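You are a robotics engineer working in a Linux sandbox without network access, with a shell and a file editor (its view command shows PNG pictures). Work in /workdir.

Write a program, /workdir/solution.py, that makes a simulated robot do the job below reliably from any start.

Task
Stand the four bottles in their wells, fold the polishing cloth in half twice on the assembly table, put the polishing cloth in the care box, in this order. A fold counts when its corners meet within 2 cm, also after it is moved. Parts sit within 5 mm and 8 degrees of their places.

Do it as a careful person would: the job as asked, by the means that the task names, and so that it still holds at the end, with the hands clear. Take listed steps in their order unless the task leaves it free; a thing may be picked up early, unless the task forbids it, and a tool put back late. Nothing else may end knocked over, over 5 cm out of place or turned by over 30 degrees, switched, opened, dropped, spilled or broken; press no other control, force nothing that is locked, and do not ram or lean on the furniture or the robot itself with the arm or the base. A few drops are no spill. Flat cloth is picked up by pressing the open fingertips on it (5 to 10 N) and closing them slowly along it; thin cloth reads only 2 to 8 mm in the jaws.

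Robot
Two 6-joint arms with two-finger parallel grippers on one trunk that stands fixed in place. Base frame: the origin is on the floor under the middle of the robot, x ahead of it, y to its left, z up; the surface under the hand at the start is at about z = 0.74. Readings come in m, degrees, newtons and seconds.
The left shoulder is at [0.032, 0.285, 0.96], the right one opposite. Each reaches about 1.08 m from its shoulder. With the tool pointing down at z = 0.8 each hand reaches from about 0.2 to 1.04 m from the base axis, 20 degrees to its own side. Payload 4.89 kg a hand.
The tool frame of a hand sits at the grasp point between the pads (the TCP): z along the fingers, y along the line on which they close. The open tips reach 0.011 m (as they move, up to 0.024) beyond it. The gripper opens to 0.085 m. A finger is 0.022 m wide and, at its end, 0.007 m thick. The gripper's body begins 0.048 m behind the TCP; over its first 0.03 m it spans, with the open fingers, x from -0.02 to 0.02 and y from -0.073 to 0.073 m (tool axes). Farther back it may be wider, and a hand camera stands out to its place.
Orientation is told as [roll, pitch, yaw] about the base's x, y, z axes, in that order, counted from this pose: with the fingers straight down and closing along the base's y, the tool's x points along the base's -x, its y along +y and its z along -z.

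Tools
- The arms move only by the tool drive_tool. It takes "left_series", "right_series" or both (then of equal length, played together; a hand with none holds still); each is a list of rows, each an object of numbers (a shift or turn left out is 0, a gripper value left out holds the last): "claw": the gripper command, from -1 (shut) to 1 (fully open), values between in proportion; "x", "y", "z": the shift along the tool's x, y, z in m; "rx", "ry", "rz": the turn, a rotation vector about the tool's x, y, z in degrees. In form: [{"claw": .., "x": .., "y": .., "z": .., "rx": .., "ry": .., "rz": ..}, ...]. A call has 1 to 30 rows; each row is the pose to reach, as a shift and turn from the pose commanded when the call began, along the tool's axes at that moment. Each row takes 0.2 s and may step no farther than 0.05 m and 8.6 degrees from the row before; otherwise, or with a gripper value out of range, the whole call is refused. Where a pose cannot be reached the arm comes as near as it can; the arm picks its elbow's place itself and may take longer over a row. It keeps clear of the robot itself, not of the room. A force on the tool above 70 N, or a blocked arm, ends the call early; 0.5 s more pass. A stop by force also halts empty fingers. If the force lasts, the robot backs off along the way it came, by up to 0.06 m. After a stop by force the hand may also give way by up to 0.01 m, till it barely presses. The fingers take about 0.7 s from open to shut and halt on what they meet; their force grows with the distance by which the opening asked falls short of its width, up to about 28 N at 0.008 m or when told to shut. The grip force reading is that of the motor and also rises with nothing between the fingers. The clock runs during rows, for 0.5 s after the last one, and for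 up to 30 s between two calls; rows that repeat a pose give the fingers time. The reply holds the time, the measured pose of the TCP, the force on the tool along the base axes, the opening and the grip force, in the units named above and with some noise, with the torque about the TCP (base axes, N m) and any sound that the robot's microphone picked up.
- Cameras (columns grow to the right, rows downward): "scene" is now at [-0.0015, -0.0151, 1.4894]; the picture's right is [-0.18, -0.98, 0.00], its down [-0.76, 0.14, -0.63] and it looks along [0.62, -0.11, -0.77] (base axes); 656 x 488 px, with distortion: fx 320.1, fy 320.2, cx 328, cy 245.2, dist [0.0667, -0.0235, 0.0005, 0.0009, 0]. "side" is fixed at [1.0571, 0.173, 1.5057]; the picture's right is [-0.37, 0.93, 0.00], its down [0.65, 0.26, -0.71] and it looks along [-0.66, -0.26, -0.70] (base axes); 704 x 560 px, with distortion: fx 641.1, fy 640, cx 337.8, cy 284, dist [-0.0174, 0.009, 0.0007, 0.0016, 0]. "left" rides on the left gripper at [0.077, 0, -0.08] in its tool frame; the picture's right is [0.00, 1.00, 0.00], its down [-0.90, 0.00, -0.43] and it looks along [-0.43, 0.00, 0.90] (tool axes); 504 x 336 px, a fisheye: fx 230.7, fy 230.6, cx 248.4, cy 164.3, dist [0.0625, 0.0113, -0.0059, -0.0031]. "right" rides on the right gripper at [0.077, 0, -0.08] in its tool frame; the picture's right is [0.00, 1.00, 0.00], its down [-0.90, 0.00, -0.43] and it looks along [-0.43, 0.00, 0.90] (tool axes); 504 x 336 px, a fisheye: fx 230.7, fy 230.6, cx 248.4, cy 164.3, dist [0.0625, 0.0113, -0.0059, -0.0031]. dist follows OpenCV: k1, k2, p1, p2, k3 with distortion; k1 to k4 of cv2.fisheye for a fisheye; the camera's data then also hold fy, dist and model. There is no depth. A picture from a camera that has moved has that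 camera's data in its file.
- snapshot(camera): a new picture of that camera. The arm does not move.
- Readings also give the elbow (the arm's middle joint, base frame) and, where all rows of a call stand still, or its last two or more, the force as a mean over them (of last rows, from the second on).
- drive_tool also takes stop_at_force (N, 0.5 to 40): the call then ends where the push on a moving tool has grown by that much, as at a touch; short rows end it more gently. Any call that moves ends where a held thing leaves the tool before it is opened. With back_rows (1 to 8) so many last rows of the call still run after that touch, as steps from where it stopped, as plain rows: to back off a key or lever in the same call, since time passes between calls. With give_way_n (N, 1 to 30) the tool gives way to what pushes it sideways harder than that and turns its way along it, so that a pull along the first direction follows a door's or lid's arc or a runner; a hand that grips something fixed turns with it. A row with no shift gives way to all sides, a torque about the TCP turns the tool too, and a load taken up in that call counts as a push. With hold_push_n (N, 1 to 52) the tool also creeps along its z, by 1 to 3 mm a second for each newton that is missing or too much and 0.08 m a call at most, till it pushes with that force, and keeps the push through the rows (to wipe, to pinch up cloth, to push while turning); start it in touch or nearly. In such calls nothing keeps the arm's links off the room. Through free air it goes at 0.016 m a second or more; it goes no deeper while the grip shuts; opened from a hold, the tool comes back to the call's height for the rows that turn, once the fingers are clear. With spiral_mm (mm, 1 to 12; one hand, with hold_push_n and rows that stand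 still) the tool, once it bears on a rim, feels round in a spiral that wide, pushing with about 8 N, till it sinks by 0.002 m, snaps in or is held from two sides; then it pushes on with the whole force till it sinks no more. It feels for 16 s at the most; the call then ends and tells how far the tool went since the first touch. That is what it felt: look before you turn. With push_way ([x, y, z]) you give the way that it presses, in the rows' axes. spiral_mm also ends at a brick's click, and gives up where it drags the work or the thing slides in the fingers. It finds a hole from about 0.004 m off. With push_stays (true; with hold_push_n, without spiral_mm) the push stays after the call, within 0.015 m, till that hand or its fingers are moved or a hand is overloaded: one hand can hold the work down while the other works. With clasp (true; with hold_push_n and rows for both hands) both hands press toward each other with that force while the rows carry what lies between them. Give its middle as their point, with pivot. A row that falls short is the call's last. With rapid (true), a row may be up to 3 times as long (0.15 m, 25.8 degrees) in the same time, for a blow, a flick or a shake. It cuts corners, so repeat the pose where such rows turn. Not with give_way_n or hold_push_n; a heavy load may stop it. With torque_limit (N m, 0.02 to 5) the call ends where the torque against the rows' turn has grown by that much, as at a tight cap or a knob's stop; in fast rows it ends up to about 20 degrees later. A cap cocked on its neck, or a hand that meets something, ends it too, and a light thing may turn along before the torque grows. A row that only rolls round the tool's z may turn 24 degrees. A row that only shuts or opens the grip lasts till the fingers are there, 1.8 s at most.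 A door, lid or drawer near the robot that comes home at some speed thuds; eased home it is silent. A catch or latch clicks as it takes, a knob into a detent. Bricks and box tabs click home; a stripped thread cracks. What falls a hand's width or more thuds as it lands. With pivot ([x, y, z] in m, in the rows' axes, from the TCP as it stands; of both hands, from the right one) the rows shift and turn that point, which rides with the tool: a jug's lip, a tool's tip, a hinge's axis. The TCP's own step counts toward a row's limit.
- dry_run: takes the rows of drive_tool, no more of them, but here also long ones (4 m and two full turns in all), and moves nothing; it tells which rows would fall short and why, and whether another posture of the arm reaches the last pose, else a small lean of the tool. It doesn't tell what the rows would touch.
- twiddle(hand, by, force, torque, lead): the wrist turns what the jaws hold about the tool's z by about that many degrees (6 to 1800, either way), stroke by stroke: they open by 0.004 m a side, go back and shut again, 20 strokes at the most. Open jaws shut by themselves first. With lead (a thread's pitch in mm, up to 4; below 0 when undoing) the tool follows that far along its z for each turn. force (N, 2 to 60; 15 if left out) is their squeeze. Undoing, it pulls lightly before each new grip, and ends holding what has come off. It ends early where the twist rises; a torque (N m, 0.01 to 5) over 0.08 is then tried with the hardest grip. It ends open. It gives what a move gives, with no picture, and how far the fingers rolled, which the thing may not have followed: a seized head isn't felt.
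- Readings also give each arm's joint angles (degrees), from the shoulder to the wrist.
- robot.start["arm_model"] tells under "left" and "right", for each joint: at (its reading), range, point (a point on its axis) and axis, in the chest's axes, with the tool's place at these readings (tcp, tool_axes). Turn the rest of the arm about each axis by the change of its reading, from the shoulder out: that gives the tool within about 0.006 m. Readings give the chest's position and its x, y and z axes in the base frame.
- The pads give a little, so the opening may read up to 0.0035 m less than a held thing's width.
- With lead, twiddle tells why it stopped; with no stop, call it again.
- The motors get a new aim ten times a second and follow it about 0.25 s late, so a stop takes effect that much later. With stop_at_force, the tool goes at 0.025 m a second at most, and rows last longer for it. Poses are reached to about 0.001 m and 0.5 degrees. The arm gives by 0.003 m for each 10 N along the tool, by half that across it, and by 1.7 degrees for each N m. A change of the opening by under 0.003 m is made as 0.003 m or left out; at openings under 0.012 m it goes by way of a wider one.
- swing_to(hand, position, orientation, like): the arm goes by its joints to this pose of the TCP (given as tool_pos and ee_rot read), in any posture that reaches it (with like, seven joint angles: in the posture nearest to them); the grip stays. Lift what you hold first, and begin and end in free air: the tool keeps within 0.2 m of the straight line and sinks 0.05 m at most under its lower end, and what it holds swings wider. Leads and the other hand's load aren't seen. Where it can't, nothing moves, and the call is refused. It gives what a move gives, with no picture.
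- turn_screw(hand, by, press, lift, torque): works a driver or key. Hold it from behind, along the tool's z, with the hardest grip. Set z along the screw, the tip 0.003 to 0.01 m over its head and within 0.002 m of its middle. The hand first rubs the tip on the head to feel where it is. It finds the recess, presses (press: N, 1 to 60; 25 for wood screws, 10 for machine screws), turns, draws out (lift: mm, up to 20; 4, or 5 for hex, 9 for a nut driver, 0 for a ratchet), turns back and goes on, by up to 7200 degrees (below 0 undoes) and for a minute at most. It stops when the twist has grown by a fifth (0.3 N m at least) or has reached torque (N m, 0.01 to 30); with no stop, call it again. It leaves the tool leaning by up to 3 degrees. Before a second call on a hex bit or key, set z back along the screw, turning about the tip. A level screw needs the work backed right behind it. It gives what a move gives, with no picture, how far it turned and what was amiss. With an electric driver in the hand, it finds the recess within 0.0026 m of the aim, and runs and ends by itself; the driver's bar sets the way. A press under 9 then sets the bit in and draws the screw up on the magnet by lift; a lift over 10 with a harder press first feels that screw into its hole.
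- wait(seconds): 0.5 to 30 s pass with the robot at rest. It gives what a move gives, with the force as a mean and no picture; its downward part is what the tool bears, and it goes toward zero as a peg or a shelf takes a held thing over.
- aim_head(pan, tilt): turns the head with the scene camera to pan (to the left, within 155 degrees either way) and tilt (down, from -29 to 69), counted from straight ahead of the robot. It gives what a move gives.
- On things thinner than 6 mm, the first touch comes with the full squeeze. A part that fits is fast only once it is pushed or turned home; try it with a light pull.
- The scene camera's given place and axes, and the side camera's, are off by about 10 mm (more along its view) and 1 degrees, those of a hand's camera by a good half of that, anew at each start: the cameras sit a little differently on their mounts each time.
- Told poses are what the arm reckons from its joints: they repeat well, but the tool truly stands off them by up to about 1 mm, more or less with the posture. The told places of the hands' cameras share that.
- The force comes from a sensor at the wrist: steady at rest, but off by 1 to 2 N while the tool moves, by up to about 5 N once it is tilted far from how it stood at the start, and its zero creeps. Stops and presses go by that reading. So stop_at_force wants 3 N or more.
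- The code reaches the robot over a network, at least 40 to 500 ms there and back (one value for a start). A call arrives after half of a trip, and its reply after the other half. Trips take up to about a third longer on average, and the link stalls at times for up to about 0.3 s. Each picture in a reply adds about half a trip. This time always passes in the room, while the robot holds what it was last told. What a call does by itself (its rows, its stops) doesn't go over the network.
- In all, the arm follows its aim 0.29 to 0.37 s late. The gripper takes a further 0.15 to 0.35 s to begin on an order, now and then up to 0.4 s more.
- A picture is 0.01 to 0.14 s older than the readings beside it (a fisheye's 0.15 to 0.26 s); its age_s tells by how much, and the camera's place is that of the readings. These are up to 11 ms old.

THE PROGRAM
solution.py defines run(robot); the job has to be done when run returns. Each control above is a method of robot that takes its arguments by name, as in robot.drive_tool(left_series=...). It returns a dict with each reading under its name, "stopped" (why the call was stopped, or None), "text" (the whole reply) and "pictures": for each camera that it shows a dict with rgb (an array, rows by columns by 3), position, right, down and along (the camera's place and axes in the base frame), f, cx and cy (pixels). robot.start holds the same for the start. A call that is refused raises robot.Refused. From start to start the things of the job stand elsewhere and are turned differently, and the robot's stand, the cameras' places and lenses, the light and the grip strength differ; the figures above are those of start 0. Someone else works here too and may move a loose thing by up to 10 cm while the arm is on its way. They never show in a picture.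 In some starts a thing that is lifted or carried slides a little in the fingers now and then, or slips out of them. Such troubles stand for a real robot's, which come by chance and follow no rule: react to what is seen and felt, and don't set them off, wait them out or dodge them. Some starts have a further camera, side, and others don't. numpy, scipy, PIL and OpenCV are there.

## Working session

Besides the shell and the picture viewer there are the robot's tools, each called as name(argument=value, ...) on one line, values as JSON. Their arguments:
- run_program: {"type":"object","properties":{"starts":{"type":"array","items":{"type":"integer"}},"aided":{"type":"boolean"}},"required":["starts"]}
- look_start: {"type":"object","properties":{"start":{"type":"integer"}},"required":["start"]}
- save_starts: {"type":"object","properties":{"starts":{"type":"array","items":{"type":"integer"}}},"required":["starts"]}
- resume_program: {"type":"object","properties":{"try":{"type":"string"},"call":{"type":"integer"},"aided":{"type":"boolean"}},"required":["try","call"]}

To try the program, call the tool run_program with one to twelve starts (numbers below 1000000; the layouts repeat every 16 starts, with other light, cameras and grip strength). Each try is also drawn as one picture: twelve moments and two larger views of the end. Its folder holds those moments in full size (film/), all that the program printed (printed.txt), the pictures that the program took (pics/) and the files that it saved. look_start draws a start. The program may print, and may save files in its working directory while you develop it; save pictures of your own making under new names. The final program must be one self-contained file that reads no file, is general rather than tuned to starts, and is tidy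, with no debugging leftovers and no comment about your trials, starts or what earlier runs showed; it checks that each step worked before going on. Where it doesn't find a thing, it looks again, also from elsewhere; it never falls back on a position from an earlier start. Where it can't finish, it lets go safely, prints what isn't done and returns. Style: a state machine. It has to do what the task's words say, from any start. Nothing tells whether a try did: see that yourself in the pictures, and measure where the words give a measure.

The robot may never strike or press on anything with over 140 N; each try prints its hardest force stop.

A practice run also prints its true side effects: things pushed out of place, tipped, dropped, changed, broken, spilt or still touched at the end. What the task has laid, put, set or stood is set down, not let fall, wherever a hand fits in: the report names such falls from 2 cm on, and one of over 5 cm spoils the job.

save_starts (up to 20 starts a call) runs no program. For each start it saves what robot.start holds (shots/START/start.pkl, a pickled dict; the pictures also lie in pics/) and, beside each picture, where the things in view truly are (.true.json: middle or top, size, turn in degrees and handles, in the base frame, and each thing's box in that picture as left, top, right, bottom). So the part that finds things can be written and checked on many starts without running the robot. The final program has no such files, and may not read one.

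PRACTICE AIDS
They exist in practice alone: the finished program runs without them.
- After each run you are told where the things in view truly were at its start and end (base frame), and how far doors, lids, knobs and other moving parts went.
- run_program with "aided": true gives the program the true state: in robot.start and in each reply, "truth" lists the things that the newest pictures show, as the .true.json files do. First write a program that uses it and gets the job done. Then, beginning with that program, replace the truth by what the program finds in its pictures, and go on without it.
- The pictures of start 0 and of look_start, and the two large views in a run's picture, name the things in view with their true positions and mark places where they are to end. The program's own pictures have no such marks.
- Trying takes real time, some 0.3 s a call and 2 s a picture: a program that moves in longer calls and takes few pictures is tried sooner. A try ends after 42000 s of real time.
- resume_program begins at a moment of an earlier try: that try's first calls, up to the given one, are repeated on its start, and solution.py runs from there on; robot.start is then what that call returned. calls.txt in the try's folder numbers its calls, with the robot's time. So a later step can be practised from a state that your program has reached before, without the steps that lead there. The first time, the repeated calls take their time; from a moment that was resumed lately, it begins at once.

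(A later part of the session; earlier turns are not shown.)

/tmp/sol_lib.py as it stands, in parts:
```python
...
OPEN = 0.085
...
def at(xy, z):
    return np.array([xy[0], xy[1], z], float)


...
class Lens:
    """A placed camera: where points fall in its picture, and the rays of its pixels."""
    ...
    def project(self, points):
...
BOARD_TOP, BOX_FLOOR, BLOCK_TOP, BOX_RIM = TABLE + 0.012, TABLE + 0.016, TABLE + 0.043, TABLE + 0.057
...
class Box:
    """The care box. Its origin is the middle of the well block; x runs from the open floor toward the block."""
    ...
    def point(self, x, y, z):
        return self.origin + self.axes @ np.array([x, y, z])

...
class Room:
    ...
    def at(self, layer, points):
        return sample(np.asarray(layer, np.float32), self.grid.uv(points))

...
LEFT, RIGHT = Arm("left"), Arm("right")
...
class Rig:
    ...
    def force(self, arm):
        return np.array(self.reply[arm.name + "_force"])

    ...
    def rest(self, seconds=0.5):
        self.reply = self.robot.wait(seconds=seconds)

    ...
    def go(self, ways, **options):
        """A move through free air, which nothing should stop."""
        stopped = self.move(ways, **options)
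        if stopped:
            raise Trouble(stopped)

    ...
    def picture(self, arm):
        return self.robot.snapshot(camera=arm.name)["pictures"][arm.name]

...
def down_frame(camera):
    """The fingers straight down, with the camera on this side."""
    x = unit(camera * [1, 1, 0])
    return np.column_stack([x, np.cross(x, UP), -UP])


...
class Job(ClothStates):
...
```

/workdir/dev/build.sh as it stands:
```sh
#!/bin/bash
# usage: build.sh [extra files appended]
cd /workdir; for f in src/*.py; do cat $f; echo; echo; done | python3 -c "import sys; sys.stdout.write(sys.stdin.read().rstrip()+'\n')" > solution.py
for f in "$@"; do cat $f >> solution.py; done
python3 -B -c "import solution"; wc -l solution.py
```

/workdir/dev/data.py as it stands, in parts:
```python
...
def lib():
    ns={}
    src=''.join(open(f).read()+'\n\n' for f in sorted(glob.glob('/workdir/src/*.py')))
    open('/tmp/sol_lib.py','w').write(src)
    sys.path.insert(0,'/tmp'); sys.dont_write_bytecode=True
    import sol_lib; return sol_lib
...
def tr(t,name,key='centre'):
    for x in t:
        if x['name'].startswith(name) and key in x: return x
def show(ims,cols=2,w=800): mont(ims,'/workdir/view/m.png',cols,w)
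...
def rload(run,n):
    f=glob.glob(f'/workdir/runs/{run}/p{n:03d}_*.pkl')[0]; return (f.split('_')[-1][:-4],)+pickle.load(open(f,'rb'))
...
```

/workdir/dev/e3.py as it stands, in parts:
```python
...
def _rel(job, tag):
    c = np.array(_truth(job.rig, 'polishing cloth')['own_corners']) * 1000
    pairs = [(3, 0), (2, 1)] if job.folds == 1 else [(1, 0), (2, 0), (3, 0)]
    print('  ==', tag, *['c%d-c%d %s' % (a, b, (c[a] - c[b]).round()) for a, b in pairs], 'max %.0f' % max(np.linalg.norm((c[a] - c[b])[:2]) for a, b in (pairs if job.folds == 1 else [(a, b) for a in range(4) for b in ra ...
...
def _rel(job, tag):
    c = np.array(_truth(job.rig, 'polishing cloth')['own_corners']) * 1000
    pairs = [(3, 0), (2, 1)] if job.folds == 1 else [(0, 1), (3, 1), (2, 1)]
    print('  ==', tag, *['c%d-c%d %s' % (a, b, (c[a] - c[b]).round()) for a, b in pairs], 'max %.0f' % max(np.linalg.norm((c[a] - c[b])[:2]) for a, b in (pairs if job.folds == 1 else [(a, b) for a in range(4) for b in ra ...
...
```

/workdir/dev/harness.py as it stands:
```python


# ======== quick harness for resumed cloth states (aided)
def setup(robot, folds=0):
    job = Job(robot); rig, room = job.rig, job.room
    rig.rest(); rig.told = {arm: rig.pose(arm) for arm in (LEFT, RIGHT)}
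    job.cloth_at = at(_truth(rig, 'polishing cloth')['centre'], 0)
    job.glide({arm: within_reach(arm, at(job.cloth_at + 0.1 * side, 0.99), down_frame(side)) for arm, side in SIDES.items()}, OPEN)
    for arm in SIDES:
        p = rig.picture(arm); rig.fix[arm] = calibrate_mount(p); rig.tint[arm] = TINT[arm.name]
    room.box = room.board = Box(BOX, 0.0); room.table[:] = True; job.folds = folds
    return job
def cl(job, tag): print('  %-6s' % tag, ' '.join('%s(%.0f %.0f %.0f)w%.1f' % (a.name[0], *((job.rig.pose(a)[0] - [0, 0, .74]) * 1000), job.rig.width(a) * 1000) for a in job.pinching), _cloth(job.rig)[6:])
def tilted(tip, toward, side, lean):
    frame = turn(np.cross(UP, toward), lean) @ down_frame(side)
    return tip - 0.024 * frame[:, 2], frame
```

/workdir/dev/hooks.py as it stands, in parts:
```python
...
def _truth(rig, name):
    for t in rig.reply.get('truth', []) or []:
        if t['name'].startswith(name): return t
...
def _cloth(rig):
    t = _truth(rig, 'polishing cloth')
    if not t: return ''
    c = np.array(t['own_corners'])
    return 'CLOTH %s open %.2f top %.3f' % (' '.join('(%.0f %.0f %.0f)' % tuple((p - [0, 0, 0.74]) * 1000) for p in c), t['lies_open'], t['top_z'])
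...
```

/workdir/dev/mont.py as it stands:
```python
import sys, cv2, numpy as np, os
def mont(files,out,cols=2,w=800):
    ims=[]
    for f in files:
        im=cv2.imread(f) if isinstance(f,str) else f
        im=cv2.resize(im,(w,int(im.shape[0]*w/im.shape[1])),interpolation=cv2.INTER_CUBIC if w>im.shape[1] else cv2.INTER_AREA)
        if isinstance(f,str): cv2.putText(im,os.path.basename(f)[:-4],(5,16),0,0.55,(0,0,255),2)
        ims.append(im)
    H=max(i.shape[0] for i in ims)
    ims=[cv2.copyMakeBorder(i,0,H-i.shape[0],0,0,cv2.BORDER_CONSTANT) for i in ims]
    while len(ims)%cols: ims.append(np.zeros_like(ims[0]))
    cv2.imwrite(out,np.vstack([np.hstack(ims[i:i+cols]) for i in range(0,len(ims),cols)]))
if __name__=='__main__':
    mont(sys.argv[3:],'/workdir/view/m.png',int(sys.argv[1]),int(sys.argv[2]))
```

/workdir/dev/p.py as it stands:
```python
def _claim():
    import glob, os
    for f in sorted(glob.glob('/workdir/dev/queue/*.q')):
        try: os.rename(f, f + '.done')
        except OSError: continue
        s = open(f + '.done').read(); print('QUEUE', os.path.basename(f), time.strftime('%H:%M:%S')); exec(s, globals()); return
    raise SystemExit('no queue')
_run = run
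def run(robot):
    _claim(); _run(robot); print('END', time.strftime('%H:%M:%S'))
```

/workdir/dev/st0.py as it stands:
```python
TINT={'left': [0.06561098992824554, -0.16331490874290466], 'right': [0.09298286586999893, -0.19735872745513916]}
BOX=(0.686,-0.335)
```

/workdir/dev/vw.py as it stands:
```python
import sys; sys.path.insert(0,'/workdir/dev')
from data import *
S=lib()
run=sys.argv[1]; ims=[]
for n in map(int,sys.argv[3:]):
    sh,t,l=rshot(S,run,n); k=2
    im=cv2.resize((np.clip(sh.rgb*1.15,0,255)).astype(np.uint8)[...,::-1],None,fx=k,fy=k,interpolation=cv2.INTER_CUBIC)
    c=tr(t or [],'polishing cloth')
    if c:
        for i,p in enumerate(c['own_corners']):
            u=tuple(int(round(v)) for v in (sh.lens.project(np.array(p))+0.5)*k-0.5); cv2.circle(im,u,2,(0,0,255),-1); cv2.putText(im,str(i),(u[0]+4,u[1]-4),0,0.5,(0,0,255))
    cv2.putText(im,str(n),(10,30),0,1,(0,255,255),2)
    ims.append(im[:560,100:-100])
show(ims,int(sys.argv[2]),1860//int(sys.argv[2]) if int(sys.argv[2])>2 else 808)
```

```bash
cd /workdir && tail -3 runs/034_start0/calls.txt; cat > dev/e10.py <<'EOF'
def run(robot):
    job = Job(robot); rig = job.rig; job.folds = 2; box = Box(BOX, 0.0)
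    rig.rest(); rig.told = {arm: rig.pose(arm) for arm in (LEFT, RIGHT)}
    rig.picture(RIGHT); _rel(job, 'before')
    c = np.array(_truth(rig, 'polishing cloth')['own_corners']); sy = P['sy']
    tip = np.array([c[:, 0].min() - 0.0025, sy * (sy * c[:, 1]).max() + sy * 0.0025, 0])
    inward = np.array([1, -sy, 0.]); goal = box.point(-0.268, sy * 0.112, 0) - P['into'] * inward
    frame = down_frame(-inward)
    def pose(p, z): return at(p + P['back'] * inward, BOX_FLOOR + z + 0.024), frame
    rig.go({RIGHT: [(*pose(tip, 0.09), 0.0), pose(tip, 0.04)]}, pause=1); f0 = rig.force(RIGHT); rig.picture(RIGHT)
    rig.go({RIGHT: [pose(tip, P['z'])]}, step=0.008, pause=1); print(rig.force(RIGHT) - f0); _rel(job, 'pressed')
    for s in (0.5, 1):
        rig.go({RIGHT: [pose(tip + s * (goal - tip), P['z'])]}, step=0.006, pause=1); print(rig.force(RIGHT) - f0, _cloth(rig)); _rel(job, 'slid')
    rig.go({RIGHT: [pose(goal, 0.1)]}, pause=2); print(_cloth(rig)); _rel(job, 'up'); rig.picture(RIGHT)
    rig.go({RIGHT: [(at(box.floor, 0.93), frame, OPEN)]}, pause=2); rig.picture(RIGHT); _rel(job, 'end')
EOF
echo "P=dict(sy=1, into=0.012, back=0.052, z=0.016)" > dev/queue/e10a.q
dev/build.sh dev/hooks.py dev/harness.py dev/st0.py dev/e3.py dev/e10.py dev/p.py
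```

```text
148 235.8 s drive_tool
149 237.1 s drive_tool
150 237.2 s snapshot
2262 solution.py
```

resume_program(try="034_start0", call=149, aided=true)

```text
start 0: the program ran to its end; ended at 251 s after 11 calls; force stops 0; side effects: none; picture: runs/035_start0/film.png
truly, at the start (base frame, m): sealer bottle middle [0.554, -0.173, 0.806], turned 78.0 degrees; cleaner bottle middle [0.687, -0.127, 0.814], turned -17.0 degrees; polish bottle middle [0.613, -0.171, 0.799], turned -77.0 degrees; filler bottle middle [0.471, -0.179, 0.793], turned 16.0 degrees; polishing cloth middle [0.538, 0.115, 0.765], its own corners [[0.608, 0.18, 0.744], [0.549, 0.093, 0.742], [0.456, 0.205, 0.744], [0.628, 0.05, 0.751]], 20% lying open; assembly table top [0.76, -0.14, 0.74], turned -90.0 degrees; care box top [0.534, -0.335, 0.756], turned -90.0 degrees; care box middle [0.57, -0.335, 0.774], turned -90.0 degrees; care kit board middle [0.57, -0.28, 0.746], turned -90.0 degrees
truly, at the end (base frame, m): sealer bottle middle [0.687, -0.253, 0.81], turned 118.0 degrees; cleaner bottle middle [0.687, -0.312, 0.818], turned -6.0 degrees; polish bottle middle [0.687, -0.37, 0.803], turned -87.0 degrees; filler bottle middle [0.687, -0.421, 0.797], turned 26.0 degrees; polishing cloth middle [0.497, -0.303, 0.77], its own corners [[0.421, -0.229, 0.785], [0.42, -0.243, 0.759], [0.422, -0.229, 0.764], [0.43, -0.225, 0.776]], 25% lying open; assembly table top [0.76, -0.14, 0.74], turned -90.0 degrees; care box top [0.534, -0.335, 0.756], turned -90.0 degrees; care box middle [0.57, -0.335, 0.774], turned -90.0 degrees; care kit board middle [0.57, -0.28, 0.746], turned -90.0 degrees; purple t-shirt middle [0.737, -0.708, 0.784], its own corners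 (two of the hem, then the upper outer ends) [[0.745, -0.802, 0.743], [0.719, -0.698, 0.742], [0.866, -0.789, 0.752], [0.678, -0.777, 0.741]], the middle of its top edge [0.769, -0.598, 0.745], 12% lying open
QUEUE e10a.q 13:19:43
  == before c0-c1 [ 2.  8. 21.] c3-c1 [11. 19. 12.] c2-c1 [8. 7. 6.] max 22
[0.1 0.6 1.4]
  == pressed c0-c1 [ 5.  8. 24.] c3-c1 [12. 18. 16.] c2-c1 [8. 7. 7.] max 22
[ 0.9 -0.3  0.8] CLOTH (433 -244 42) (429 -252 19) (437 -245 26) (441 -233 35) open 0.27 top 0.799
  == slid c0-c1 [ 4.  8. 23.] c3-c1 [12. 19. 16.] c2-c1 [8. 7. 7.] max 22
[ 1.  -1.   1.1] CLOTH (421 -229 45) (420 -243 19) (421 -229 26) (430 -225 37) open 0.25 top 0.797
  == slid c0-c1 [ 1. 14. 26.] c3-c1 [10. 18. 18.] c2-c1 [ 1. 14.  7.] max 21
CLOTH (421 -229 45) (420 -243 19) (422 -229 24) (430 -225 36) open 0.25 top 0.798
  == up c0-c1 [ 1. 14. 26.] c3-c1 [10. 18. 17.] c2-c1 [ 2. 14.  5.] max 21
  == end c0-c1 [ 1. 14. 26.] c3-c1 [10. 18. 17.] c2-c1 [ 2. 14.  5.] max 21
END 13:22:23
```

```bash
cd /workdir && python3 - <<'EOF'
import sys,glob,pickle; sys.path.insert(0,'dev')
from data import *
S=lib(); F=rload('034_start0',20)[4]
ims=[]
for n in (1,2,3,4):
    h,p,t,l,_,_=rload('035_start0',n); L=S.Lens(p,F[h]); k=2
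    im=cv2.resize(p['rgb'][...,::-1],None,fx=k,fy=k,interpolation=cv2.INTER_CUBIC)
    for i,q in enumerate(tr(t,'polishing cloth')['own_corners']):
        u=tuple(int(round(v)) for v in (L.project(np.array(q))+0.5)*k-0.5); cv2.circle(im,u,2,(0,0,255),-1); cv2.putText(im,str(i),(u[0]+4,u[1]-4),0,0.5,(0,0,255))
    ims.append(im[:500,100:-100])
show(ims,2,808)
EOF
```

```text
(no output)
```

View /workdir/view/m.png

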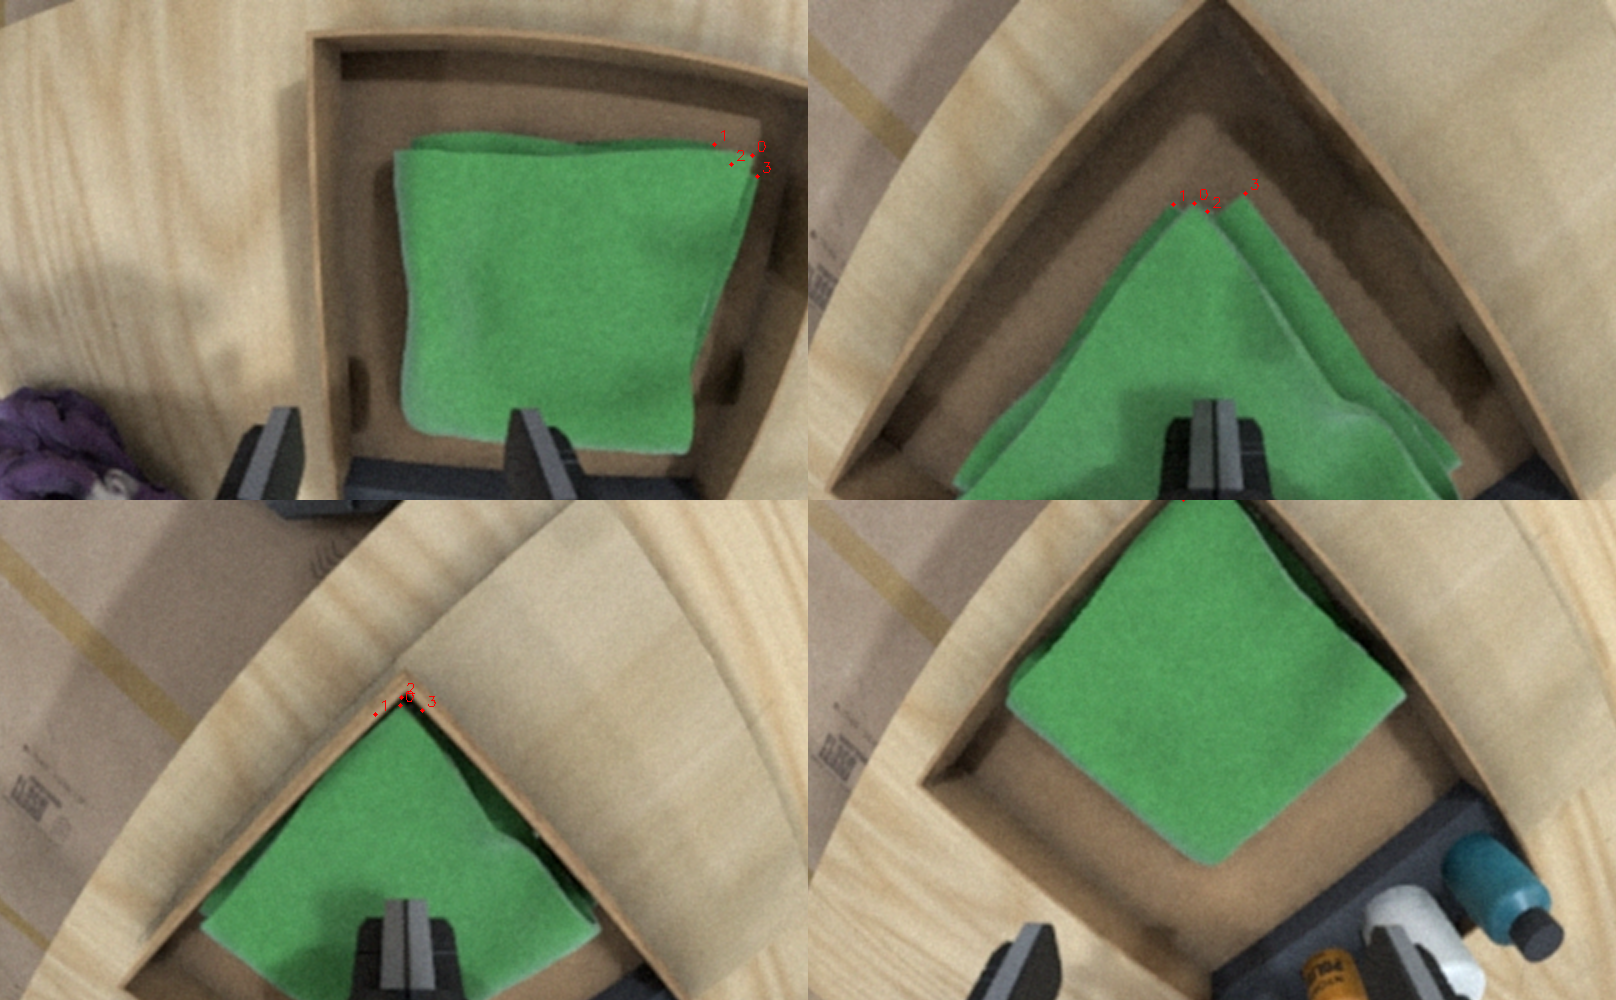

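```bash
cd /workdir && cat > dev/e10.py <<'EOF'
def run(robot):
    job = Job(robot); rig = job.rig; job.folds = 2; box = Box(BOX, 0.0)
    rig.rest(); rig.told = {arm: rig.pose(arm) for arm in (LEFT, RIGHT)}
    rig.picture(RIGHT); _rel(job, 'before')
    c = np.array(_truth(rig, 'polishing cloth')['own_corners']); sy = P['sy']
    tip = np.array([c[:, 0].min() - 0.0025, sy * (sy * c[:, 1]).max() + sy * 0.0025, 0])
    inward = np.array([1, -sy, 0.]); corner = box.point(-0.268, sy * 0.112, 0)
    frame = down_frame(-inward)
    def pose(p, z): return at(p + P['back'] * inward, BOX_FLOOR + z + 0.024), frame
    rig.go({RIGHT: [(*pose(tip, 0.09), 0.0), pose(tip, 0.04)]}, pause=1); f0 = rig.force(RIGHT); rig.picture(RIGHT)
    rig.go({RIGHT: [pose(tip, P['z'])]}, step=0.008, pause=1); print(rig.force(RIGHT) - f0)
    for gx, gy in P['path']:
        goal = corner + inward * [gx, gy, 0]
        rig.go({RIGHT: [pose(goal, P['z'])]}, step=0.008, pause=1); print(rig.force(RIGHT) - f0, _cloth(rig)); _rel(job, 'slid')
    rig.go({RIGHT: [pose(goal, 0.1)]}, pause=2); print(_cloth(rig)); _rel(job, 'up'); rig.picture(RIGHT)
    rig.go({RIGHT: [(at(box.floor, 0.93), frame, OPEN)]}, pause=2); rig.picture(RIGHT)
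EOF
echo "P=dict(sy=1, back=0.052, z=0.016, path=[(0.02,0.025),(-0.018,0.025),(0.012,0.025),(0.012,-0.012),(0.012,-0.024)])" > dev/queue/e10b.q
dev/build.sh dev/hooks.py dev/harness.py dev/st0.py dev/e3.py dev/e10.py dev/p.py
```

```text
2263 solution.py
```

resume_program(try="034_start0", call=149, aided=true)

```text
start 0: the program ran to its end; ended at 256 s after 14 calls; force stops 0; side effects: none; picture: runs/036_start0/film.png
truly, at the start (base frame, m): sealer bottle middle [0.554, -0.173, 0.806], turned 78.0 degrees; cleaner bottle middle [0.687, -0.127, 0.814], turned -17.0 degrees; polish bottle middle [0.613, -0.171, 0.799], turned -77.0 degrees; filler bottle middle [0.471, -0.179, 0.793], turned 16.0 degrees; polishing cloth middle [0.538, 0.115, 0.765], its own corners [[0.608, 0.18, 0.744], [0.549, 0.093, 0.742], [0.456, 0.205, 0.744], [0.628, 0.05, 0.751]], 20% lying open; assembly table top [0.76, -0.14, 0.74], turned -90.0 degrees; care box top [0.534, -0.335, 0.756], turned -90.0 degrees; care box middle [0.57, -0.335, 0.774], turned -90.0 degrees; care kit board middle [0.57, -0.28, 0.746], turned -90.0 degrees
truly, at the end (base frame, m): sealer bottle middle [0.687, -0.253, 0.81], turned 118.0 degrees; cleaner bottle middle [0.687, -0.312, 0.818], turned -6.0 degrees; polish bottle middle [0.687, -0.37, 0.803], turned -87.0 degrees; filler bottle middle [0.687, -0.421, 0.797], turned 26.0 degrees; polishing cloth middle [0.515, -0.3, 0.77], its own corners [[0.449, -0.227, 0.799], [0.447, -0.229, 0.759], [0.451, -0.225, 0.766], [0.459, -0.225, 0.791]], 26% lying open; assembly table top [0.76, -0.14, 0.74], turned -90.0 degrees; care box top [0.534, -0.335, 0.756], turned -90.0 degrees; care box middle [0.57,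 -0.335, 0.774], turned -90.0 degrees; care kit board middle [0.57, -0.28, 0.746], turned -90.0 degrees; purple t-shirt middle [0.737, -0.708, 0.784], its own corners (two of the hem, then the upper outer ends) [[0.745, -0.802, 0.743], [0.719, -0.698, 0.742], [0.866, -0.789, 0.752], [0.678, -0.777, 0.741]], the middle of its top edge [0.769, -0.598, 0.745], 12% lying open
QUEUE e10b.q 13:25:14
  == before c0-c1 [ 2.  8. 21.] c3-c1 [11. 19. 12.] c2-c1 [8. 7. 6.] max 22
[-0.1  0.1  1.2]
[ 1.1 -0.7  1.2] CLOTH (445 -262 42) (441 -270 19) (449 -263 26) (453 -252 35) open 0.26 top 0.799
  == slid c0-c1 [ 4.  8. 23.] c3-c1 [12. 18. 16.] c2-c1 [8. 7. 7.] max 22
[ 1.6 -0.4  1.1] CLOTH (421 -264 42) (420 -272 19) (421 -265 26) (421 -254 36) open 0.26 top 0.796
  == slid c0-c1 [ 1.  8. 23.] c3-c1 [ 1. 18. 17.] c2-c1 [1. 7. 7.] max 18
[-1.1 -0.1  1. ] CLOTH (443 -263 42) (444 -273 19) (447 -265 26) (449 -254 36) open 0.25 top 0.799
  == slid c0-c1 [-1. 10. 23.] c3-c1 [ 5. 19. 17.] c2-c1 [3. 8. 7.] max 20
[-0.1 -1.8  1.2] CLOTH (446 -227 46) (446 -235 19) (451 -228 25) (455 -225 39) open 0.26 top 0.797
  == slid c0-c1 [ 0.  8. 27.] c3-c1 [ 9. 10. 20.] c2-c1 [5. 7. 6.] max 13
[-0.1 -2.2  0.9] CLOTH (448 -228 55) (447 -229 19) (451 -225 26) (458 -225 47) open 0.25 top 0.797
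  == slid c0-c1 [ 1.  1. 36.] c3-c1 [11.  4. 28.] c2-c1 [4. 4. 7.] max 12
CLOTH (449 -227 59) (447 -229 19) (451 -225 26) (459 -225 51) open 0.26 top 0.799
  == up c0-c1 [ 2.  2. 40.] c3-c1 [12.  4. 32.] c2-c1 [4. 4. 7.] max 13
END 13:27:52
```

```bash
cd /workdir && python3 dev/vw.py 034_start0 2 9 10 13 15
```

```text
(no output)
```

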